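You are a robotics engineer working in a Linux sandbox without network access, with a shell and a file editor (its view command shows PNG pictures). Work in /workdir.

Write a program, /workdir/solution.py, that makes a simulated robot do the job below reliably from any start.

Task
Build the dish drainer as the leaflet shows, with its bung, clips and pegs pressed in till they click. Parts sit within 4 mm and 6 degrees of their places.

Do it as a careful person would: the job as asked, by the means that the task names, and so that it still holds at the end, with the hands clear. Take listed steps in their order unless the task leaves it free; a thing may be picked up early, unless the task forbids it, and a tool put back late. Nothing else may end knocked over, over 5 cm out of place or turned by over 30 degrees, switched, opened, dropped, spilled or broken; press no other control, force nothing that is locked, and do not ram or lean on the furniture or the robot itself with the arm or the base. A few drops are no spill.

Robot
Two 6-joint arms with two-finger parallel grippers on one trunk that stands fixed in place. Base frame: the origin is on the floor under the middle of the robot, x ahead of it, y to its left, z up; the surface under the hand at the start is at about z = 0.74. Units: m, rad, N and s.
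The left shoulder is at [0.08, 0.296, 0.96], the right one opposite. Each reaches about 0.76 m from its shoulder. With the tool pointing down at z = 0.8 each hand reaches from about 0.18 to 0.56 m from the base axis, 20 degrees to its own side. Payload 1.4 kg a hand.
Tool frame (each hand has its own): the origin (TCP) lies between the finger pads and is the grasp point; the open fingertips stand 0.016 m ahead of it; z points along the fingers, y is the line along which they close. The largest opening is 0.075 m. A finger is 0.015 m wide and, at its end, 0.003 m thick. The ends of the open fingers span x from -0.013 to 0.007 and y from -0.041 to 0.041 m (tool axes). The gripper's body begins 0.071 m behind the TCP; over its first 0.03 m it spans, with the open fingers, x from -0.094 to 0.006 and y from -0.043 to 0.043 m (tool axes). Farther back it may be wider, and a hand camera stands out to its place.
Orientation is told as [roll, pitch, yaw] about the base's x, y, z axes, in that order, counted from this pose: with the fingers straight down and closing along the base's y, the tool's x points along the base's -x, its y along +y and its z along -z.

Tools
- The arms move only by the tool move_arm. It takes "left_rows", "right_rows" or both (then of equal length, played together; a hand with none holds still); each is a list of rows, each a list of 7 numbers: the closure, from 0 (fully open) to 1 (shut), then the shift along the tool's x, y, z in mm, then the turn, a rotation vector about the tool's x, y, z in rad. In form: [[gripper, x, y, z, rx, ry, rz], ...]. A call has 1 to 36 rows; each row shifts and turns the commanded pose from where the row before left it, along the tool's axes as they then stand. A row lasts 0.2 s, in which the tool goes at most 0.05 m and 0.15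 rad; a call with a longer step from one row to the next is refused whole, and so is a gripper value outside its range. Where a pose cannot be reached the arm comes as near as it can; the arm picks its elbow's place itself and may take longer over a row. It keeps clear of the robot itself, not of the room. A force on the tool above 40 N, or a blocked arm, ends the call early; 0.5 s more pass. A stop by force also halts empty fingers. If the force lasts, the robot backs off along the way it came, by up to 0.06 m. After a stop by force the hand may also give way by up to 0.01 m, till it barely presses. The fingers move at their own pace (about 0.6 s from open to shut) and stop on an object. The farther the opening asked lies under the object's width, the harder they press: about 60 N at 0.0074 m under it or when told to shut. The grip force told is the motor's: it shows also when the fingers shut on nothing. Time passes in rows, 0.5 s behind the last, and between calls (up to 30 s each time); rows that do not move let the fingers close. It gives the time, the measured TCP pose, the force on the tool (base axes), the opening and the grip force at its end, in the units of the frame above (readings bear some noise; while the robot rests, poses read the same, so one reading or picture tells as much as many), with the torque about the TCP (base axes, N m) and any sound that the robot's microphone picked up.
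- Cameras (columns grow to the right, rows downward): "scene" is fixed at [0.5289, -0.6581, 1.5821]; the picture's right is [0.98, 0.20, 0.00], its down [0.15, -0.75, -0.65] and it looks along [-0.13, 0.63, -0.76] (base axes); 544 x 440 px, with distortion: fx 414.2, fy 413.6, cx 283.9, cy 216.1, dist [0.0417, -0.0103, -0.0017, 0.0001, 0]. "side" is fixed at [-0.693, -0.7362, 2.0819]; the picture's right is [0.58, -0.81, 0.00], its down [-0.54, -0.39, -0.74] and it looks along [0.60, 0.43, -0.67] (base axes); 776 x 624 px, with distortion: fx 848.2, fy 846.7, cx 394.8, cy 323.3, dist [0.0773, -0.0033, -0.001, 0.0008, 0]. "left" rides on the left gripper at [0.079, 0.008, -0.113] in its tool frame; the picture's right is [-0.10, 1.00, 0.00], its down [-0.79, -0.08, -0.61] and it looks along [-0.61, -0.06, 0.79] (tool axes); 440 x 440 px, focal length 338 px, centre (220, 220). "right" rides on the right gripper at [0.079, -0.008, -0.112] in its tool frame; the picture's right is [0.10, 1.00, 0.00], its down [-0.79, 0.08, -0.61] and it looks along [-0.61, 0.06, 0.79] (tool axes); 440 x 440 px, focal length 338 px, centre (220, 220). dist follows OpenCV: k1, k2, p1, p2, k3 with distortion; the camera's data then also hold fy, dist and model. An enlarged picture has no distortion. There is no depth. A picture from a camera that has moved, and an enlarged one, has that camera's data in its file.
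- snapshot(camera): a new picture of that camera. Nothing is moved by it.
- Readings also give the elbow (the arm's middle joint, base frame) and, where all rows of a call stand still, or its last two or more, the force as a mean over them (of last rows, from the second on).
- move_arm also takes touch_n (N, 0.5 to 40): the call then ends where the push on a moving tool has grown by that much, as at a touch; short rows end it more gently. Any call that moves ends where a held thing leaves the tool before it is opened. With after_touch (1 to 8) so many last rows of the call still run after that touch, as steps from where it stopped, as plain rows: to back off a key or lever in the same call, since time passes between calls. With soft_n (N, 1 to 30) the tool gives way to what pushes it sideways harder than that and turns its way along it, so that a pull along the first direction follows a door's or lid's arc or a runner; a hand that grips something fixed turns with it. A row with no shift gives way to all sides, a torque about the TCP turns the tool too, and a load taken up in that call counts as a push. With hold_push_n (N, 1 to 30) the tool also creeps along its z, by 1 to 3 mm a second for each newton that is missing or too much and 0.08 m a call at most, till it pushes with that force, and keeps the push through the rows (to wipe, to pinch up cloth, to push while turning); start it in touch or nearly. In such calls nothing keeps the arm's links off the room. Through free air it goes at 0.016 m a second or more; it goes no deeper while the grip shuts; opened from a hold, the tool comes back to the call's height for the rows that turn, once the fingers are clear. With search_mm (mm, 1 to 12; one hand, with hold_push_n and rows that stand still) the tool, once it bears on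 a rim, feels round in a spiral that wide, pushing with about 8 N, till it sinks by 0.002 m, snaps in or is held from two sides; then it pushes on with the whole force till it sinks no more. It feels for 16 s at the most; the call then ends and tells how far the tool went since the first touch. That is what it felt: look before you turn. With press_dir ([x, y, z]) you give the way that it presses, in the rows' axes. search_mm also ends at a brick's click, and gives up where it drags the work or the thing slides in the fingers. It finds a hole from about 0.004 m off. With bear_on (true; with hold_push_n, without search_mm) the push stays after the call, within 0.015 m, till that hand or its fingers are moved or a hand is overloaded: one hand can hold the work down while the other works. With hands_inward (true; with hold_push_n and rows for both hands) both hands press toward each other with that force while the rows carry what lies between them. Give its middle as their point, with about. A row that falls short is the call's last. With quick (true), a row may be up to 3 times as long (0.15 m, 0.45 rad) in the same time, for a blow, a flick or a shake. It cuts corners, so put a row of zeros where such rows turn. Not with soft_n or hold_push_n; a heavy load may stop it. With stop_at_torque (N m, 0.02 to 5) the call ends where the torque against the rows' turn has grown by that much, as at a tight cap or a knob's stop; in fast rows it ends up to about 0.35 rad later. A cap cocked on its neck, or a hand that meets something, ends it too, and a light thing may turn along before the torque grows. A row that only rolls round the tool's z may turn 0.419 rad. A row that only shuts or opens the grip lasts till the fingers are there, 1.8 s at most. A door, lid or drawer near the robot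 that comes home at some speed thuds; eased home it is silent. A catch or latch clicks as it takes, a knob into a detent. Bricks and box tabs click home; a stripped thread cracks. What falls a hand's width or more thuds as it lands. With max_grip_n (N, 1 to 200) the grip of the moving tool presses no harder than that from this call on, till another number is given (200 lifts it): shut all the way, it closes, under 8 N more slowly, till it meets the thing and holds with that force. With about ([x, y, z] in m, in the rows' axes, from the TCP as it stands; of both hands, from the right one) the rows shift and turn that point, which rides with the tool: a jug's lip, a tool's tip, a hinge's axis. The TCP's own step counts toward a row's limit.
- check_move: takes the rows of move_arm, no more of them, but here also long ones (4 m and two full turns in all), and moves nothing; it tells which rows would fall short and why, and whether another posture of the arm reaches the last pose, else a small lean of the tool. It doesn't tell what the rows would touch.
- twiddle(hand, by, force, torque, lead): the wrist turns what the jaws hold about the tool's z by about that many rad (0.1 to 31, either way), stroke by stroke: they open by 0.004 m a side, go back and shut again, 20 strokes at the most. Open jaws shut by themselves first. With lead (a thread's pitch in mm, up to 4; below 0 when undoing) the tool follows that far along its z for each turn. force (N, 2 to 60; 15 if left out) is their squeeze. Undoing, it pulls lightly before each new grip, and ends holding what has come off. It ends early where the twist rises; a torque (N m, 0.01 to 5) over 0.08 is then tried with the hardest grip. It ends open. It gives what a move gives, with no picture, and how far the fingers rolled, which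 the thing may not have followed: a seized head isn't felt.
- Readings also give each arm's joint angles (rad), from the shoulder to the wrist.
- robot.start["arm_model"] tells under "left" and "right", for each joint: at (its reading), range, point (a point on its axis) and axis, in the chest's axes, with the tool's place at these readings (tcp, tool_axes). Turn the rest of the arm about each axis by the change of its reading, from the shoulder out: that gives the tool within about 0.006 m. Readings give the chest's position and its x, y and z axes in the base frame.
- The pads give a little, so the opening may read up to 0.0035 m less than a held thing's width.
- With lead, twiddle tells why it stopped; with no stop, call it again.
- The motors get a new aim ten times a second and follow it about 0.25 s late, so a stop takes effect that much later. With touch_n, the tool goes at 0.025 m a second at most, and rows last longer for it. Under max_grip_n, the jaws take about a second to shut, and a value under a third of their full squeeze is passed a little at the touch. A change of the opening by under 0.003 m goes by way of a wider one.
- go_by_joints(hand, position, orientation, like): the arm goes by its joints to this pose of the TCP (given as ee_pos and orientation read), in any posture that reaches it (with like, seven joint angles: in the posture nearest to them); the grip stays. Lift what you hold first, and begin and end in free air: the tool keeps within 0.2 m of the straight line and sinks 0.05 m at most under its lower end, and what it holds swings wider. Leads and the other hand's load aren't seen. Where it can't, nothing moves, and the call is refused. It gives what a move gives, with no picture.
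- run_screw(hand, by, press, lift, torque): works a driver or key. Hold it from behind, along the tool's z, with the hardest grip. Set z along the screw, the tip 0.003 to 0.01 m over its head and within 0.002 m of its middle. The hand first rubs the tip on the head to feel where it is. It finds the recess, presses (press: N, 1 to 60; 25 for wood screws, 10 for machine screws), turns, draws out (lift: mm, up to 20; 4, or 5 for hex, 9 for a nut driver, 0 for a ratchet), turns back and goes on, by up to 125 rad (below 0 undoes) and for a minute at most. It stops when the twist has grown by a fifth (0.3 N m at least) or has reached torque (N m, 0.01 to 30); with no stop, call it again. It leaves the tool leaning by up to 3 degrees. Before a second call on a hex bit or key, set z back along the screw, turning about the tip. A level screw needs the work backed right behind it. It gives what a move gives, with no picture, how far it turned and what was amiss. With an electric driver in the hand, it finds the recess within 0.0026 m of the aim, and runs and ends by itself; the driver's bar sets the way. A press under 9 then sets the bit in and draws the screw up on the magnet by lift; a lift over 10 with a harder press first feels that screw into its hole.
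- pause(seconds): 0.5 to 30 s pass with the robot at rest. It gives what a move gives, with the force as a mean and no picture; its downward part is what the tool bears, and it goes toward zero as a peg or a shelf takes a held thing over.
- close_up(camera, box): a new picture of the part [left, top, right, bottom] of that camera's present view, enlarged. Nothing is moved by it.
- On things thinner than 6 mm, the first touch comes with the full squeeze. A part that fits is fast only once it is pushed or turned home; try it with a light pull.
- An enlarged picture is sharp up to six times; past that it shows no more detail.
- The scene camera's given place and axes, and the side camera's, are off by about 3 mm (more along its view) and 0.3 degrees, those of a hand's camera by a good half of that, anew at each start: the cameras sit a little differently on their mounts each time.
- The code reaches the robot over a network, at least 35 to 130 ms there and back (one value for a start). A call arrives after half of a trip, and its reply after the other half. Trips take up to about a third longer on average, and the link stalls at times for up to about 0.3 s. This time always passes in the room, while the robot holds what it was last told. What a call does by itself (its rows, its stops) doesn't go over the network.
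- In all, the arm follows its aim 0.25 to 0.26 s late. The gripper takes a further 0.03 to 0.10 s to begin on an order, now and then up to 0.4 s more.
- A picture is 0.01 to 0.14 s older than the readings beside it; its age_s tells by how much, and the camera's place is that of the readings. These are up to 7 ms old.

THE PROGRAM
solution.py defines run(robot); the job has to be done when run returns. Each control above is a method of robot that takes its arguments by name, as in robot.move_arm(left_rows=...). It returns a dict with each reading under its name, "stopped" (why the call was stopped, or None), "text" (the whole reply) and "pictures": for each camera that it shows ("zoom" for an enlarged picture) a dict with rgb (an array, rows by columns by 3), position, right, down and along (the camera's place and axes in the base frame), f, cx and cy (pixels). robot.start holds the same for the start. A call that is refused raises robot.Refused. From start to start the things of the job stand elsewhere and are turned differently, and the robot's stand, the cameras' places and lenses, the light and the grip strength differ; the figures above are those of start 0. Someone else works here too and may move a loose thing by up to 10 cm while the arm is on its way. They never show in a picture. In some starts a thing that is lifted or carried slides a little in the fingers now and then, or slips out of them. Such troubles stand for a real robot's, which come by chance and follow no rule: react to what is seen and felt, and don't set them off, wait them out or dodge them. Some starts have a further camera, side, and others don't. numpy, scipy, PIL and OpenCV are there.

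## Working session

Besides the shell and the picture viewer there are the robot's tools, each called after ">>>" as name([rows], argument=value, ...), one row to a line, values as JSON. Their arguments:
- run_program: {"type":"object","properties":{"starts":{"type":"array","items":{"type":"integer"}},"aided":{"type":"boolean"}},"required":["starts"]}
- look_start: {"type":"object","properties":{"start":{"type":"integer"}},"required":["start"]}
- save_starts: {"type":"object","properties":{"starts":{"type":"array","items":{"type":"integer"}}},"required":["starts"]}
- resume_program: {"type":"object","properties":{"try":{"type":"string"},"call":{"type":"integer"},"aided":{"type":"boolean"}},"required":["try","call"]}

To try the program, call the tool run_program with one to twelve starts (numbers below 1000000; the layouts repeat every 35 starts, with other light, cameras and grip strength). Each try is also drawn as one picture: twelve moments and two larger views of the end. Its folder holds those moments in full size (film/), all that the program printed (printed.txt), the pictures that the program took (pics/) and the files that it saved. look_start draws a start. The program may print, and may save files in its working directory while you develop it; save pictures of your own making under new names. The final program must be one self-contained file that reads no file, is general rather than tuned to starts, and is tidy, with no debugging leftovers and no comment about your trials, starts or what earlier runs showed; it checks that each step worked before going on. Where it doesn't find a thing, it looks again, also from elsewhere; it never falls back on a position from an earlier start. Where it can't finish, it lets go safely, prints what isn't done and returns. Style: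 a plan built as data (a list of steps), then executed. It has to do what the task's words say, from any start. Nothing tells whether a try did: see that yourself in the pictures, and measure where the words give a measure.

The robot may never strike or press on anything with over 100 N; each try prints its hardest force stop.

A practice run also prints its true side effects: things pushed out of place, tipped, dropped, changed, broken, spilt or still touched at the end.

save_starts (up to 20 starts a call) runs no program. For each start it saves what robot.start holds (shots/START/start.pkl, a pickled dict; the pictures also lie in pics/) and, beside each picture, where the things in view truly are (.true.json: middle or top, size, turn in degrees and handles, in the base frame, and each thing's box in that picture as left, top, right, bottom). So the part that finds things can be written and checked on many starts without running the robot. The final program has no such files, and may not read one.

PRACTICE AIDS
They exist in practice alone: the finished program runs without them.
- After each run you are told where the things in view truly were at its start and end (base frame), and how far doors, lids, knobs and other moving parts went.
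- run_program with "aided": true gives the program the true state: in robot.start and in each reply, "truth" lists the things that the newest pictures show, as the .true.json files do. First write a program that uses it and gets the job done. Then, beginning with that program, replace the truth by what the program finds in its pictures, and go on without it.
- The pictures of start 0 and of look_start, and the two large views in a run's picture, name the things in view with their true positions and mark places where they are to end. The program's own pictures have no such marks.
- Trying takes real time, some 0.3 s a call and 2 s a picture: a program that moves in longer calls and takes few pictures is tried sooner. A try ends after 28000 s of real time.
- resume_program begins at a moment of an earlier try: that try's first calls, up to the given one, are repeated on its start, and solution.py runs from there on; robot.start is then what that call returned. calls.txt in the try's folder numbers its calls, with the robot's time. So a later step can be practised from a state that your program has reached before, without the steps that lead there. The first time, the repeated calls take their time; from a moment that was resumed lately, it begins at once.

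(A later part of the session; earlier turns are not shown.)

```bash
cd /workdir && cat src/f_arm.py src/e_belief.py
```

```text
# ---------------------------------------------------------------- cameras and arms

class Trouble(Exception):
    """A step has not gone as planned."""


class Camera(Frame):
    FINEST = 3.5 / MM  # pixels to the metre; the shapes are not known any finer

    def __init__(self, robot, name, belief, hand=None, tool=np.eye(4)):
        self.robot, self.name, self.lens = robot, name, View.of(robot.start["pictures"][name])
        doubt = spread(np.array([2, 2, 3]), 0.2) if hand else spread(np.array([3, 3, 5]), 0.3)
        super().__init__(belief, hand, inverse(tool) @ self.lens.place, doubt)

    def shoot(self, points):
        """A picture enlarged to hold these points, or None if they are out of sight."""
        lens, own = self.lens, apply(inverse(self.place), points)
        own = own[own[:, 2] > 0.02]
        if not len(own):
            return None
        spots = lens.project(own)
        low, high = np.maximum(spots.min(0) - 6, 0), np.minimum(spots.max(0) + 6, lens.size)
        if (high - low).min() < 8:
            return None
        share = min(1, max(*((high - low) / lens.size), 1 / 6, lens.f / np.median(own[:, 2]) / self.FINEST))
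        if share > 0.9:
            picture = self.robot.snapshot(camera=self.name)["pictures"][self.name]
        else:
            corner = np.clip((low + high - share * lens.size) / 2, 0, (1 - share) * lens.size)
            part = np.r_[corner, corner + share * lens.size].astype(int).tolist()
            picture = self.robot.close_up(camera=self.name, box=part)["pictures"]["zoom"]
        view = View.of(picture)
        view.place = self.place
        return view


class Arm:
    """Moves one arm. Postures are motor angles; the aim runs ahead of them by the joints' friction."""

    OPEN = 0.075
    TRAIL = np.array([0.25, 0.45, 0.3, 0.3, 0.17, 0.27]) * DEG
    RUN_UP = 1.0 * DEG
    GIVE = 1 / np.array([80, 80, 80, 10, 10, 10])  # rad per N m

    def __init__(self, robot, name, belief):
        self.robot, self.name, self.side = robot, name, 1 if name == "left" else -1
        self.kinematics = kinematics = Kinematics(robot.start["arm_model"][name], pose(robot.start["chest position"]))
        self.reply, self.closure, self.held, self.grip, self.clicked = robot.start, 0.0, None, None, False
        self.aim = self.reading
        self.goal = kinematics.solve(self.aim)
        self.way, self.trail, self.bias = np.zeros(6), self.TRAIL.copy(), np.zeros(6)
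        self.hand = Hand(belief, kinematics, self.goal)
        self.camera = Camera(robot, name, belief, self.hand, self.aim)
        shoulder, elbow, knuckle, wrist = kinematics.skeleton(kinematics.zero) / MM
        bump = elbow + 50 * unit(np.cross(knuckle - elbow, kinematics.axes[2]))
        motor = wrist + 75 * kinematics.axes[4] * np.sign(kinematics.axes[4] @ (wrist - shoulder))
        self.limbs = [(link, Shape([bar(*ends, "robot") for ends in bars], 15)) for link, bars in (
            (1, [(shoulder, elbow, 45)]), (2, [(elbow, knuckle, 42), (bump, knuckle, 45)]),
            (3, [(knuckle, wrist, 45), (wrist, motor, 38)]))]

    @property
    def reading(self):
        turn = Rotation.from_euler("xyz", self.reply[self.name + "_orientation"]).as_matrix()
        return pose(self.reply[self.name + "_ee_pos"], turn @ FINGERS_DOWN)

    @property
    def gap(self):
        return self.reply[self.name + "_finger_gap"]

    @property
    def force(self):
        return np.array(self.reply.get(self.name + "_mean force", self.reply[self.name + "_force"]))

    @staticmethod
    def gripper(tool, gap):
        return [(FINGERS[side], tool @ pose(Y * side * gap / 2)) for side in (-1, 1)] + [(PALM, tool), (HAND_CAMERA, tool)]

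    def body(self, q, gap):
        """Shapes and true poses at one posture or several: fingers, palm, camera, upper arm, forearm, wrist."""
        links = [self.hand.stand @ link for link in self.kinematics.links(self.hand.true_joints(q))]
        return self.gripper(links[-1] @ self.kinematics.tool, gap) + [(shape, links[i]) for i, shape in self.limbs]

    def play(self, aims, kept, **options):
        """Send the arm through these aims. Gives False if it was stopped on the way."""
        for first in range(0, len(aims), 36):
            part = [self.aim, *aims[first:first + 36]]
            rows = [[self.closure, *(d[:3] / MM), *d[3:]] for d in map(difference, part, part[1:])]
            self.reply = self.robot.move_arm(**{self.name + "_rows": np.round(rows, 7).tolist()}, **options)
            self.hand.moved(self.kinematics.solve(self.reading), kept)
            self.aim = part[-1]
            self.clicked |= any(sound in self.reply["text"].partition("heard:")[2] for sound in ("snap", "click"))
            if self.reply["stopped"] or "short" in self.reply["text"]:
                fine = np.array([blend(a, b, s) for a, b in zip(part, part[1:]) for s in np.linspace(0, 1, 20)])
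                self.aim = fine[(distance(fine, self.reading) + 0.02 * angle(fine, self.reading)).argmin()]
                self.goal = self.hand.q
                return False
        return True

    def follow(self, postures, pace=0.035, kept=0.4, learn=0.2, **options):
        """Go through these postures, `pace` metres a row at most, gently at both ends."""
        corners = [self.goal, *postures]
        fine = np.vstack([np.linspace(a, b, int(abs(b - a).max() / (0.1 * DEG)) + 2) for a, b in zip(corners, corners[1:])])
        ways = [self.way]
        for step in np.diff(fine, axis=0):
            ways.append(np.clip(ways[-1] + step / (0.15 * DEG), -1, 1))
        aims = self.kinematics.forward(fine + np.array(ways) * self.trail + self.bias)
        aims[0] = self.aim
        effort = np.r_[0, np.cumsum(np.maximum(distance(aims[1:], aims[:-1]), angle(aims[1:], aims[:-1]) * 0.3))]
        ends = np.cumsum([int(abs(b - a).max() / (0.1 * DEG)) + 2 for a, b in zip(corners, corners[1:])]) - 1
        bends = [effort[i] for i, a, b, c in zip(ends, corners, corners[1:], corners[2:]) if unit(b - a) @ unit(c - b) < 0.8]
        marks = []
        for begin, end in zip([0, *bends], [*bends, effort[-1]]):
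            mark = begin
            while mark < end or not marks:
                mark = min(end, mark + min(pace, 6 * MM + mark - begin, 1.5 * MM + (end - mark) / 2))
                marks.append(mark)
        self.way, self.goal = ways[-1], fine[-1]
        arrived = self.play(aims[np.r_[np.searchsorted(effort, marks[:-1]), -1].astype(int)], kept, **options)
        if arrived and learn:
            short = np.clip(self.goal - self.hand.q, -DEG, DEG)
            self.trail = np.clip(self.trail + 0.12 * short * self.way, 0, DEG)
            self.bias += learn * short
        return arrived

    def straight(self, start, end):
        """The postures along a straight way between two true poses, as far as the arm reaches."""
        count = int(max(distance(start, end) / (6 * MM), angle(start, end) / (2 * DEG))) + 2
        postures, room = self.hand.joints_for(np.array([blend(start, end, s) for s in np.linspace(0, 1, count)]))
        return postures[np.minimum.accumulate(room) > 0.015]

    def shift(self, step, **options):
        """Go straight on by a step in the base's axes, as far as the arm reaches."""
        start = self.hand.pose_at(self.goal)
        postures = self.straight(start, shifted(start, step))
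        return len(postures) < 2 or self.follow(postures[1:] + self.goal - postures[0], **options)

    def glide(self, place, **options):
        postures = self.straight(self.hand.pose_at(self.goal), place)
        return len(postures) < 2 or self.follow(postures[1:], **options)

    def settle(self, place, along):
        """Come to a true pose with every joint already moving as it will for going on `along` a direction."""
        postures = self.straight(place, shifted(place, -along * 7 * MM))
        if not len(postures):
            raise Trouble("out of reach")
        way = np.where(postures[0] - postures[-1] < -0.02 * DEG, -1, 1)
        run_up = postures[0] - way * np.maximum(abs(postures[0] - postures[-1]), self.RUN_UP * np.array([0.6, 1, 1, 1, 0.6, 1]))
        return self.follow([run_up, postures[0]], kept=0.8, learn=0.35)

    def push(self, force, place=None, rows=3):
        """Aim beyond the goal, or a new one, by as much as makes the soft joints press with a force (base axes)."""
        if place is not None:
            goal = self.hand.joints_for(place)[0]
            self.way, self.goal = np.clip(self.way + (goal - self.goal) / (0.15 * DEG), -1, 1), goal
        torque = self.kinematics.jacobian(self.goal)[:3].T @ (force @ self.hand.pose_at(self.goal)[:3, :3])
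        ends = np.array([self.kinematics.solve(self.aim), self.goal + self.way * self.trail + self.bias + torque * self.GIVE])
        tools = self.kinematics.forward(ends)
        rows = max(rows, int(max(distance(*tools) / 0.02, angle(*tools) / 0.08)) + 1)
        return self.play(self.kinematics.forward(np.linspace(*ends, rows + 1)[1:]), 0.9)

    def set_gap(self, gap, **options):
        self.closure = float(np.clip(1 - gap / self.OPEN, 0, 1))
        self.play([self.aim] * 3, 0.98, **options)

# ---------------------------------------------------------------- what is believed to be where

class Belief:
    """One Kalman filter over all that is known only roughly: cameras, arms and things."""

    SIZE = 260

    def __init__(self):
        self.covariance = np.zeros((self.SIZE, self.SIZE))
        self.members, self.used = [], 0

    def enrol(self, member, size):
        self.members.append(member)
        self.used += size
        return slice(self.used - size, self.used)

    def doubt(self, frame, seen_from):
        """A frame's pose in another's axes, and its covariance."""
        relative, slope = self._relate(frame, seen_from)
        return relative, slope @ self.covariance @ slope.T

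    def learn(self, frame, seen_from, measured, information, gradient=np.zeros(6)):
        """Take in a measurement of one frame's pose in another's axes."""
        relative, slope = self._relate(frame, seen_from)
        off = difference(relative, measured)
        curved = np.linalg.norm(off[3:]) * np.diag([0.2, 0.2, 0.2, 1, 1, 1]) * 0.05
        soften = np.linalg.inv(np.eye(6) + information @ curved ** 2)
        pull, information = soften @ (information @ off + gradient), soften @ information
        shared = self.covariance @ slope.T
        gain = shared @ np.linalg.inv(np.eye(6) + information @ slope @ shared)
        self.covariance -= gain @ information @ shared.T
        self.covariance = (self.covariance + self.covariance.T) / 2
        step = gain @ pull
        for member in self.members:
            member.correct(step[member.span])

    @staticmethod
    def _relate(frame, seen_from):
        relative = inverse(seen_from.place) @ frame.place
        return relative, frame.slope() - carry_twist(inverse(relative)) @ seen_from.slope()


class Frame:
    """An uncertain pose that rides on a parent frame, or on none."""

    def __init__(self, belief, parent=None, local=np.eye(4), covariance=np.zeros((6, 6))):
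        self.belief, self.span = belief, belief.enrol(self, 6)
        self.reset(parent, local, covariance)

    @property
    def place(self):
        return self.local if self.parent is None else self.parent.place @ self.local

    def slope(self):
        """How its twist depends on the filter's state."""
        out = np.zeros((6, Belief.SIZE))
        out[:, self.span] = np.eye(6)
        return out if self.parent is None else out + carry_twist(inverse(self.local)) @ self.parent.slope()

    def correct(self, step):
        self.local = nudged(self.local, step)

    def reset(self, parent, local, covariance):
        self.parent, self.local = parent, local
        self.belief.covariance[self.span] = self.belief.covariance[:, self.span] = 0
        self.loosen(covariance)

    def loosen(self, covariance):
        self.belief.covariance[self.span, self.span] += covariance

    def rename(self, turn):
        """Give it other axes."""
        self.local, slope, covariance = self.local @ turn, carry_twist(inverse(turn)), self.belief.covariance
        covariance[self.span] = slope @ covariance[self.span]
        covariance[:, self.span] = covariance[:, self.span] @ slope.T

    def hand_to(self, parent):
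        """Let it ride on another frame from now on."""
        self.local, slope = self.belief._relate(self, parent)
        self.parent, covariance = parent, self.belief.covariance
        shared = slope @ covariance
        covariance[self.span], covariance[:, self.span] = shared, shared.T
        covariance[self.span, self.span] = shared @ slope.T


class Hand:
    """Where a gripper truly is, given its motors' angles: each joint is offset, sags, and has play."""

    WANDER = np.array([0.16, 0.14, 0.14, 0.2, 0.2, 0.25]) * DEG
    OFFSET = np.array([1, 1.5, 1.5, 3, 2, 2]) * DEG
    SAG = np.array([0, 0.03, 0.05, 0.4, 0.4, 0]) * DEG
    SLACK = np.array([0, 0, 0, 0.15, 0.15, 0]) * DEG

    def __init__(self, belief, kinematics, q):
        self.belief, self.kinematics, self.span = belief, kinematics, belief.enrol(self, 24)
        self.foot = Frame(belief, None, pose(kinematics.base), spread(8, 0.6))
        self.errors = np.r_[np.zeros(12), self.SAG, self.SLACK]
        doubts = np.r_[self.WANDER, self.OFFSET, self.SAG * 0.6 + 0.04 * DEG, self.SLACK * 0.7]
        belief.covariance[self.span, self.span] = np.diag(doubts ** 2)
        self.q = q
        self.moved(q)

    def _causes(self, q):
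        torque = self.kinematics.gravity(q)
        return np.stack([np.ones_like(q), np.ones_like(q), torque, np.tanh(torque / 0.08)], -2)

    def _bend(self, causes):
        return (causes * self.errors.reshape(4, 6)).sum(-2)

    @property
    def stand(self):
        return self.foot.place @ pose(-self.kinematics.base)

    def true_joints(self, q):
        return q + self._bend(self._causes(q))

    def pose_at(self, q):
        return self.stand @ self.kinematics.forward(self.true_joints(q))

    def joints_for(self, places):
        """The motor angles that truly give these tool poses, and the room they leave."""
        true = self.kinematics.solve(inverse(self.stand) @ places)
        q = true - self._bend(self._causes(true))
        q = true - self._bend(self._causes(q))
        return q, np.minimum(self.kinematics.room(q), self.kinematics.room(true) + 0.1)

    @property
    def place(self):
        if self._place is None:
            self._place = self.stand @ self.kinematics.forward(self.q + self._bend(self.causes))
        return self._place

    def slope(self):
        out = carry_twist(inverse(self.place) @ self.foot.place) @ self.foot.slope()
        jacobian = self.kinematics.jacobian(self.q + self._bend(self.causes))
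        out[:, self.span] = np.hstack([jacobian * cause for cause in self.causes])
        return out

    def correct(self, step):
        self.errors, self._place = self.errors + step, None

    def moved(self, q, kept=1.0):
        """New motor angles; `kept` tells how much of the joints' present play outlasts the move."""
        kept *= np.exp(-abs(q - self.q).sum() / (60 * DEG))
        own, covariance = slice(self.span.start, self.span.start + 6), self.belief.covariance
        self.errors[:6] *= kept
        covariance[own] *= kept
        covariance[:, own] *= kept
        covariance[own, own] += np.diag((1 - kept ** 2) * self.WANDER ** 2)
        self.q, self.causes, self._place = q, self._causes(q), None
```

```bash
cd /workdir && cat src/c_parts.py src/c_qkinds.py src/g_cell.py
```

```text
# ---------------------------------------------------------------- the kit, in mm
# Each part has its origin at the middle of its foot and lies as in the finished drainer:
# x from the low end of the sides to the high end, y from the pegs to the pot.

FLOOR = 5
SLOT_Y, SLOT_TOP = 105, 26
SOCKET_Y, SOCKET_XS, SOCKET_TOP = -147.1, (75, 25, -25, -75), 17.7
DRAIN_X, DRAIN_TOP = -45, 10.8
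POCKET_Y, POCKET_TOP = 145.1, 19.2
LOW_NOTCHES, LOW_BED, LOW_TOP = (1, -25, -51, -77), 36.6, 49.4
HIGH_NOTCHES, HIGH_BED, HIGH_TOP = (78.2, 54.2, 30.2), 107, 120
CLIP_LEG = 9.4
BOARD, CRADLE_ROD_Z = 8, 21
HOLDER_SLOTS, HOLDER_PEGS, HOLDER_PEG_Y, HOLDER_DIVIDER = (65, 0), (82.5, 27.5, -27.5, -82.5), -69.6, (-160, -60)


def comb(ends, notches, bed, top):
    """The teeth of a side, their corners chamfered."""
    marks = [ends[0], *(x for notch in sorted(notches) for x in about(notch, 11)), ends[1]]
    return [Solid([(x, y, z) for y in (-3.8, 3.8) for x, z in
                   ((a, bed), (b, bed), (a, top - 1.6), (b, top - 1.6),
                    (a + 1.6 * (a != ends[0]), top), (b - 1.6 * (b != ends[1]), top))], "brown")
            for a, b in zip(marks[::2], marks[1::2])]


def clip(length, leg_x):
    return [box(about(0, length), (-7.3, 7.3), (CLIP_LEG, 17.2), "black")] + \
           [box(about(x, 8.7), (side * 4.4, side * 7.3), (0, CLIP_LEG), "black") for x in (-leg_x, leg_x) for side in (-1, 1)]


def handle():
    path = [(29.1, 17.2, 0)] + [(17.4 + 11.7 * np.cos(a), 32.3 + 11.7 * np.sin(a), a) for a in np.linspace(0, np.pi / 2, 4)]
    path += [(-x, z, np.pi - a) for x, z, a in path[::-1]]
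    angles = np.arange(12)[:, None] * np.pi / 6
    rings = [(x, 0, z) + 4.9 * (np.cos(angles) * (np.cos(a), 0, np.sin(a)) + np.sin(angles) * Y) for x, z, a in path]
    return [Solid(np.vstack(pair), "black") for pair in zip(rings, rings[1:])]


TRAY = Shape([box((-105, 105), (-176.1, 176.1), (2.6, FLOOR), "plastic"),
              *walls((0, 0), (204, 346.2), 3, (FLOOR, 13.5), "plastic"),
              *(w for y in (SLOT_Y, -SLOT_Y) for w in walls((0, y), (181.2, 9.1), 4.6, (FLOOR, SLOT_TOP), "plastic")),
              *(s for x in SOCKET_XS for s in socket(x, SOCKET_Y, (FLOOR, SOCKET_TOP), 19.5, 8.6, "plastic")),
              *socket(DRAIN_X, 0, (FLOOR, DRAIN_TOP), 29.7, 16.3, "plastic"),
              *walls((0, POCKET_Y), (97.5, 47.6), 2.8, (FLOOR, POCKET_TOP), "plastic")], 4)
HOLDER = Shape([box((-199, 102), (-100, 90), (0, BOARD), "wood"),
                *(w for y in HOLDER_SLOTS for w in walls((0, y), (182, 9.5), 4.7, (BOARD, 22.6), "wood")),
                *(turned([(BOARD, 21.8), (21, 21.8)], "wood", (x, HOLDER_PEG_Y, 0)) for x in HOLDER_PEGS),
                *walls(HOLDER_DIVIDER, (4.5, 41), 3.5, (BOARD, 23), "wood")], 5)
CRADLE = Shape([box((-147.3, 147.3), (-80, 80), (0, BOARD), "wood"),
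                *(box((-145, 145), about(y, 10), (BOARD, 16.5), "wood") for y in (-70, 70)),
                *(box(np.clip(about(x, 26), -145, 145), about(y, 10), (16.5, 23.5), "wood")
                  for x in range(-140, 141, 40) for y in (-70, 70))], 5)
SIDE = Shape([box((-90, 90), (-3.8, 3.8), (0, LOW_BED), "brown"), box((18.2, 90), (-3.8, 3.8), (LOW_BED, HIGH_BED), "brown"),
              *comb((-90, 18.2), LOW_NOTCHES, LOW_BED, LOW_TOP), *comb((18.2, 90), HIGH_NOTCHES, HIGH_BED, HIGH_TOP)])
ROD = Shape([turned([(-110.5, 10), (110.5, 10)], "steel", axis=Y),
             *(turned([(end * 110.5, 13), (end * 115.5, 13)], "black", axis=Y) for end in (-1, 1))])
LONG_CLIP = Shape(clip(104, 26))
HANDLE_CLIP = Shape(clip(72, 12) + handle())
BUNG = Shape([turned([(0, 16), (6.2, 16)], "blue"), turned([(6.2, 26), (9, 26)], "blue"),
              turned([(9, 12), (23, 12), (24, 10)], "blue")])
PEG = Shape([turned([(0, 8), (13, 8)], "brown"), turned([(13, 15), (16, 15)], "brown"),
             turned([(16, 12), (95.3, 12), (100, 7.3)], "brown")])
POT = Shape([box((-48, 48), (-23, 23), (0, 3), "plastic"), *walls((0, 0), (90.2, 40.2), 2.9, (3, 84.5), "plastic"),
             *(box((a * 2.2, a * 5.9), (b * 16.3, b * 20.1), (3, 80.7), "plastic") for a in (-1, 1) for b in (-1, 1))])
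DIVIDER = Shape([box((-1.5, 1.5), (-19.5, 19.5), (0, 100), "black")])


# ---------------------------------------------------------------- the gripper, in tool axes

def finger(side):
    """A finger, its pad lying in the plane y = 0."""
    tip, knee, root, top = ([(x, side * y, z) for x in xs for y in ys] for z, xs, ys in (
        (16, (-6.5, 6.2), (0, 2.7)), (-7.5, (-27, 6.2), (0.4, 6.3)),
        (-50.5, (-68, 6.6), (4.4, 23.6)), (-58, (-74, 6.6), (4.4, 24))))
    return Shape([Solid(tip + knee, "robot"), Solid(knee + root, "robot"), Solid(root + top, "robot"),
                  box((-97, -60), (side * 4, side * 24), (-67, -50), "robot"),
                  box((-94, 6.6), (-side * 38, side * 24), (-68, -58), "robot")])


FINGERS = {side: finger(side) for side in (-1, 1)}
PALM = Shape([box((-94, 6), (-43, 43), (-85, -68), "robot"), box((-95, -75), (-15, 15), (-107, -84), "robot"),
              turned([(-85, 58), (-200, 58)], "robot", (-44, 0, 0), sides=12)], 8)
HAND_CAMERA = Shape([box((72, 101), (-21, 21), (-136, -107), "robot"), box((-20, 80), (-12, 12), (-135, -112), "robot")], 8)


# ---------------------------------------------------------------- the surroundings

TABLE_Z = 0.74
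TABLE = Shape([box((-1500, 1500), (-1500, 1500), (-40, 0), "table")])
LEAFLET = Shape([Solid([(x + t, y, z) for x, z in ((0, 0), (153, 260)) for y in (-207, 207) for t in (0, 3)], "plastic"),
                 box((3, 190), (-205, 205), (0, 1), "plastic")], 8)
TRUNK = Shape([box((-70, 168), (-445, 445), (795, 858), "robot"), turned([(858, 70), (1600, 70)], "robot", (-45, 0, 0), sides=8)], 15)
WALL = Shape([box((0, 900), (45, 50), (700, 1400), "robot"), box((-100, 650), (-50, 50), (1140, 1260), "robot")], 20)

# ---------------------------------------------------------------- kinds of things and ways to hold them

PAD = at_mm(0, 0, 9)


@dataclass
class Grip:
    place: np.ndarray  # the tool's pose in the part's axes
    width: float
    cost: float


def grips(spots, closing, width, tilts, both_ways=False):
    """Grips from above with the pads at (x, y, z, cost) spots, leaning about the line along which they close."""
    return [Grip(at_mm(x, y, z) @ pose(turn=np.c_[np.cross(way, -Z), way, -Z] @ rot(-Y * tilt * DEG)) @ inverse(PAD),
                 width * MM, cost)
            for x, y, z, cost in spots for tilt in tilts for way in (closing, -closing)[:1 + both_ways]]


def turns(axis, step):
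    return pose(turn=rot(np.arange(0, 360, step)[:, None] * DEG * axis))


@dataclass(eq=False)
class Kind:
    name: str
    shape: Shape
    colour: str
    count: int = 1
    twins: np.ndarray = field(default_factory=lambda: turns(Z, 360))  # the turns that leave it looking the same
    grips: list = field(default_factory=list)
    axis: np.ndarray = None  # if it is round
    sunk: float = 0.0  # how deep it sits in its seat
    slant: tuple = (0, 0)  # tilts (degrees) that dip its foot into the seat along x and y; below 0 if it straddles

    @property
    def standing(self):
        """The height of its origin when it stands on the table."""
        return max(0.0, -self.shape.low[2])

    @property
    def straddles(self):
        return min(self.slant) < 0

    def slants(self):
        """The ways in which it can be drawn into its seat, each with the shift and tilt to start from."""
        along, across = self.slant
        ways = [unit(np.array([x, y, 0])) for x in ((-1, 1) if along else (0,)) for y in (-1, 1)]
        return [(way, np.r_[-1.7 * MM * way, np.sign(way[[1, 0]]) * [-across * DEG, along * DEG], 0]) for way in ways]

    @property
    def stands(self):
        return self.name not in ("side", "divider", "peg")


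TILTS = (-25, -12, 0, 10, 20, 30, 40, 50, 60)
KINDS = {kind.name: kind for kind in (
    Kind("tray", TRAY, "plastic"),
    Kind("leaflet", LEAFLET, "plastic"),
    Kind("holder", HOLDER, "wood"),
    Kind("cradle", CRADLE, "wood", 1, turns(Z, 180)),
    Kind("side", SIDE, "brown", 2, sunk=21 * MM, slant=(1.2, 8), grips=grips(
        [(30, 0, 94, 0), (42, 0, 100, 0.2), (30, 0, 75, 0.2), (0, 0, 33, 0.6), (-35, 0, 33, 3), (72, 0, 97, 2.5)],
        Y, 8, TILTS, True)),
    Kind("peg", PEG, "brown", 4, turns(Z, 15), grips([(0, 0, 80, 0), (0, 0, 60, 0.1)], Y, 12, TILTS), Z, 13 * MM, (8, 8)),
    Kind("divider", DIVIDER, "black", 1, turns(Z, 180), sunk=81 * MM, slant=(10, 5), grips=grips(
        [(0, y, z, abs(y) / 60 + (z < 90) / 3) for y in (0, -11, 11) for z in (93, 68, 45)], X, 3, (-45, -35, *TILTS, 70))),
    Kind("pot", POT, "plastic", 1, turns(Z, 180), sunk=14 * MM, slant=(2, 4), grips=[
        *grips([(0, 0, 70, 0), (25, 0, 70, 0.5), (-25, 0, 70, 0.5)], Y, 46, TILTS),
        *grips([(x, 21.5, 73, 1) for x in (-26, 26)], Y, 2.9, TILTS[:-3], True),
        *grips([(46.5, 0, 73, 1.2)], X, 2.9, TILTS[:-3], True)]),
    Kind("bung", BUNG, "blue", 1, turns(Z, 15), grips([(0, 0, 18, 0), (0, 0, 20.5, 0.2)], Y, 12, TILTS), Z, 6 * MM, (6, 6)),
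    Kind("handle clip", HANDLE_CLIP, "black", 2, turns(Z, 180), sunk=9 * MM, slant=(0, -12), grips=grips(
        [(0, 0, 18, 0), (0, 0, 20, 0.3), (12, 0, 19, 0.5), (-12, 0, 19, 0.5)], Y, 14.6, TILTS) + grips([(0, 0, 44, 1.5)], Y, 9.8, TILTS)),
    Kind("long clip", LONG_CLIP, "black", 2, turns(Z, 180), sunk=9 * MM, slant=(0, -12), grips=grips(
        [(0, 0, 17, 0), (0, 0, 19, 0.3), (20, 0, 18, 0.6), (-20, 0, 18, 0.6)], Y, 14.6, TILTS)),
    Kind("rod", ROD, "steel", 7, (turns(Z, 180)[:, None] @ turns(Y, 10)).reshape(-1, 4, 4), grips(
        [(0, y, 1.5, (y / 40) ** 2) for y in (0, -20, 20, -40, 40)], X, 10, (-30, -15, 0, 15, 30, 45)), Y, 13 * MM),
)}

# ---------------------------------------------------------------- the workplace as seen so far

class Thing(Frame):
    def __init__(self, belief, kind):
        super().__init__(belief)
        self.kind, self.shape, self.known, self.fitted = kind, kind.shape, False, False

    def looseness(self, shift_mm, turn_deg):
        """The covariance for a shift and a turn about its middle, or about the pads that hold it (in the tool's axes)."""
        pivot = inverse(self.local) @ PAD if isinstance(self.parent, Hand) else pose(self.shape.middle)
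        covariance = carry_twist(pivot) @ spread(shift_mm, turn_deg) @ carry_twist(pivot).T
        free = np.diag(1 - np.r_[0, 0, 0, np.zeros(3) if self.kind.axis is None else self.kind.axis])
        return free @ covariance @ free

    @property
    def corners(self):
        return apply(self.place, self.shape.frame)

    @property
    def middle(self):
        return apply(self.place, self.shape.middle[None])[0]


class Cell:
    """The robot, its cameras and the things before it."""

    GOOD_FIT, SURE_FIT = 0.42, 0.6

    def __init__(self, robot):
        self.belief, self.random = Belief(), np.random.default_rng(0)
        self.table = Frame(self.belief, None, level(0, 0, TABLE_Z), spread(np.array([0, 0, 1]), 0))
        self.arms = [Arm(robot, name, self.belief) for name in HANDS]
        self.cameras = [Camera(robot, name, self.belief) for name in ("scene", "side") if name in robot.start["pictures"]]
        self.stock = {name: [Thing(self.belief, kind) for _ in range(kind.count)] for name, kind in KINDS.items()}
        self.tray, self.holder, self.cradle = (self.stock[name][0] for name in ("tray", "holder", "cradle"))
        self.extent = self.table_extent()
        self.room = [(TRUNK, np.eye(4)), (WALL, level(0, self.extent[1, 1]))]

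    def table_extent(self):
        """The table's corners, near right and far left. A wall with a window sill runs along its left edge."""
        middle, half, step = np.array([0.55, 0.05]), np.array([0.5, 0.8]), 5 * MM
        green = sum(Search(c.lens, colour_maps(c.lens)["table"], middle, half, TABLE_Z, step).flat > 0.6 for c in self.cameras) > 0
        ends = [np.flatnonzero(green.sum(axis) > 20) for axis in (0, 1)]
        if min(map(len, ends)) < 80:
            return np.array([middle - 0.8 * half, middle + 0.7 * half])
        return middle - half + np.array([cells[[0, -1]] for cells in ends]).T * step

    @property
    def things(self):
        return [thing for group in self.stock.values() for thing in group if thing.known]

    def other(self, arm):
        return self.arms[arm is self.arms[0]]

    def robot_scene(self, camera):
        return self.room[:1] + [piece for arm in self.arms for i, piece in enumerate(arm.body(arm.hand.q, arm.gap))
                                if arm.camera is not camera or i < 3]

    def backdrop(self, camera, without):
        """All that is known but one thing, in a camera's axes."""
        scene = [(t.shape, t.place) for t in self.things if t is not without] + [(TABLE, self.table.place)]
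        back = inverse(camera.place)
        return [(shape, back @ place) for shape, place in scene + self.robot_scene(camera)]

    def fit(self, camera, view, thing, covariance=None, tries=1):
        """The best fit of a thing's edges in a picture, near where it is expected."""
        relative, doubt = self.belief.doubt(thing, camera)
        covariance = doubt if covariance is None else covariance
        view.place, others = camera.place, self.backdrop(camera, thing)
        best = Fit(view, [(thing.shape, relative)] + others, covariance)
        for _ in range(tries - 1):
            if best.score > self.SURE_FIT:
                break
            start = nudged(relative, self.random.multivariate_normal(np.zeros(6), covariance))
            best = max(best, Fit(view, [(thing.shape, start)] + others, covariance / 2), key=lambda fit: fit.score)
        return best

    def measure(self, camera, view, thing, tries=1):
        """Learn from a picture where a thing is. Gives whether it was seen there."""
        fit = self.fit(camera, view, thing, tries=tries)
        if fit.count and fit.score < self.SURE_FIT and thing.kind.grips and thing.known and not thing.fitted:
            relative, doubt = self.belief.doubt(thing, camera)
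            wide = self.fit(camera, view, thing, doubt + thing.looseness(4, 3), 3)
            if wide.score > max(fit.score + 0.12, self.GOOD_FIT + 0.05):
                off = difference(relative, wide.place)
                thing.loosen(np.outer(off, off) + thing.looseness(1.5, 1))
                fit = Fit(view, [(thing.shape, wide.place)] + wide.others, spread(1, 0.5))
        seen = fit.score > self.GOOD_FIT and fit.surprise < 5
        if seen:
            trust = np.clip((fit.score - 0.35) / 0.3, 0, 1) ** 2
            self.belief.learn(thing, camera, fit.place, fit.information * trust, fit.gradient * trust)
        return seen

    def look(self, camera, things, points=None, tries=1):
        """Take a picture of some points, or of the last thing, and measure each thing in it. Gives those seen."""
        points = things[-1].corners if points is None else points
        doubt = np.sqrt(np.trace(self.belief.doubt(things[-1], camera)[1][:3, :3]))
        view = camera.shoot(np.vstack([points + step * (2 * doubt + 5 * MM) for step in (X, Y, -X, -Y)]))
        return [thing for thing in things if view and self.measure(camera, view, thing, tries)]

    def measure_fingers(self, arm):
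        """Learn where the hand's camera sits from where the fingers show in its picture."""
        shape = Shape([Solid(solid.corners / MM + Y * side * arm.gap / MM / 2, "robot")
                       for side in (-1, 1) for solid in FINGERS[side].solids[:2]])
        view = arm.camera.shoot(apply(arm.hand.place, shape.frame))
        relative, covariance = self.belief.doubt(arm.hand, arm.camera)
        fit = Fit(view, [(shape, relative)] + self.backdrop(arm.camera, None), covariance)
        if fit.score > 0.55:
            self.belief.learn(arm.hand, arm.camera, fit.place, fit.information, fit.gradient)

    # ---- finding things anew

    def suits(self, camera, view, colour):
        """For each pixel, from 1 where it has a colour to -1 where not; 0 where something known explains it."""
        alike = {"steel": ("steel", "black", "plastic"), "black": ("steel", "black"), "wood": ("wood", "brown")}.get(colour, [colour])
        scene = [(t.shape, t.place) for t in self.things if t.kind.colour in alike] + self.robot_scene(camera)
        back = inverse(camera.place)
        scene = [(shape, back @ place) for shape, place in scene if apply(back @ place, shape.frame)[:, 2].max() > 0]
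        hidden = cv2.dilate(silhouette(scene, view.project, view.size), np.ones((5, 5)))
        return (2 * colour_maps(view)[colour] - 1) * (1 - hidden) * (view.image.sum(2) > 0)

    def guesses(self, camera, view, kind, zone):
        """Where in a zone of the table a picture seems to show a kind of thing, likeliest first."""
        shape, floor = kind.shape, self.table.place[2, 3]
        sizes = np.sort(shape.high - shape.low)
        step, pitch = np.clip(sizes[1] / 12, 1.5 * MM, 5 * MM), max(0.06, sizes[1] * 0.7)
        period = 360 if kind.axis is Y else 360 / len(kind.twins)
        yaws = np.arange(0, period / (1 + (kind.axis is Y)), np.clip(sizes[1] / sizes[2] * 60, 4, 8)) * DEG
        view.place, base = camera.place, floor + kind.standing
        search = Search(view, self.suits(camera, view, kind.colour), zone.mean(0), np.ptp(zone, axis=0) / 2, base + shape.middle[2], step)
        places = [level(x, y, base, yaw) for x, y in search.spots(pitch, sizes[1] * min(sizes[2], pitch) * 0.3) for yaw in yaws]
        kept = []
        for score, place in sorted(search.best(shape, places, pitch * 0.6, 4 * step), key=lambda found: -found[0]):
            on_table = ((place[:2, 3] > self.extent[0] - 0.01) & (place[:2, 3] < self.extent[1] + 0.01)).all()
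            if score > 0.3 and on_table and all(distance(place, other) > 0.03 or angle(place @ kind.twins, other).min() > 0.4 for _, other in kept):
                kept.append((score, place))
        return kept

    def likeness(self, camera, view, kind, relative):
        """How well the colours inside and round a silhouette bear out a thing at this pose, up to 1."""
        scene = [(kind.shape, relative)]

        def mean(colour, mask):
            return (self.suits(camera, view, colour) * mask).sum() / max(mask.sum(), 1)

        inside = silhouette(scene, view.project, view.size)
        around = cv2.dilate(inside, np.ones((2 * int(6 * MM * view.f / relative[2, 3]) + 3,) * 2)) - inside
        colours = {solid.material for solid in kind.shape.solids} - {"hole"}
        within = min(mean(colour, silhouette(scene, view.project, view.size, colour)) for colour in colours)
        return 0.6 * within - 0.4 * mean(kind.colour, around)

    def confirm(self, camera, thing, place):
        """Check a guess in an enlarged picture, and take it on if it holds."""
        spots = apply(place, thing.shape.skin[::5])
        uneven = any((t.shape.distance(apply(inverse(t.place), spots), 0.02) < 4 * MM).any() for t in self.things)
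        rise, lean = (5, 4) if uneven and thing.kind.grips else (0.3, 0.2)
        upright = carry_twist(pose(turn=place[:3, :3].T))
        doubt = upright @ spread(np.array([40, 40, rise]), np.array([lean, lean, 20])) @ upright.T
        thing.reset(self.table, inverse(self.table.place) @ shifted(place, Z * (rise - 0.3) * MM), doubt)
        view = camera.shoot(np.vstack([thing.corners + step * 0.015 for step in (X, Y, -X, -Y)]))
        near = np.linalg.inv(np.linalg.inv(self.belief.doubt(thing, camera)[1] + spread(0.01, 0.01)) + np.linalg.inv(spread(5, 5)))
        fit = view and self.fit(camera, view, thing, near, tries=4)
        if fit and fit.score > self.GOOD_FIT and fit.score + self.likeness(camera, view, thing.kind, fit.place) > 1.05:
            self.belief.learn(thing, camera, fit.place, fit.information, fit.gradient)
            thing.known = True
        return thing.known

    def missing(self, kind):
        return [thing for thing in self.stock[kind.name] if not thing.known]

    def find(self, camera, kinds, zone):
        """Look for the missing things of some kinds in one picture of a zone."""
        corners = np.array([(x, y, self.table.place[2, 3] + z) for x in zone[:, 0] for y in zone[:, 1] for z in (0, 0.08)])
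        view = camera.shoot(corners) if any(map(self.missing, kinds)) else None
        for kind in kinds if view else ():
            for _, place in self.guesses(camera, view, kind, zone)[:len(self.missing(kind)) + 3] if self.missing(kind) else ():
                if self.missing(kind) and not any(t.known and distance(t.place, place) < 0.012 for t in self.stock[kind.name]):
                    self.confirm(camera, self.missing(kind)[0], place)
```

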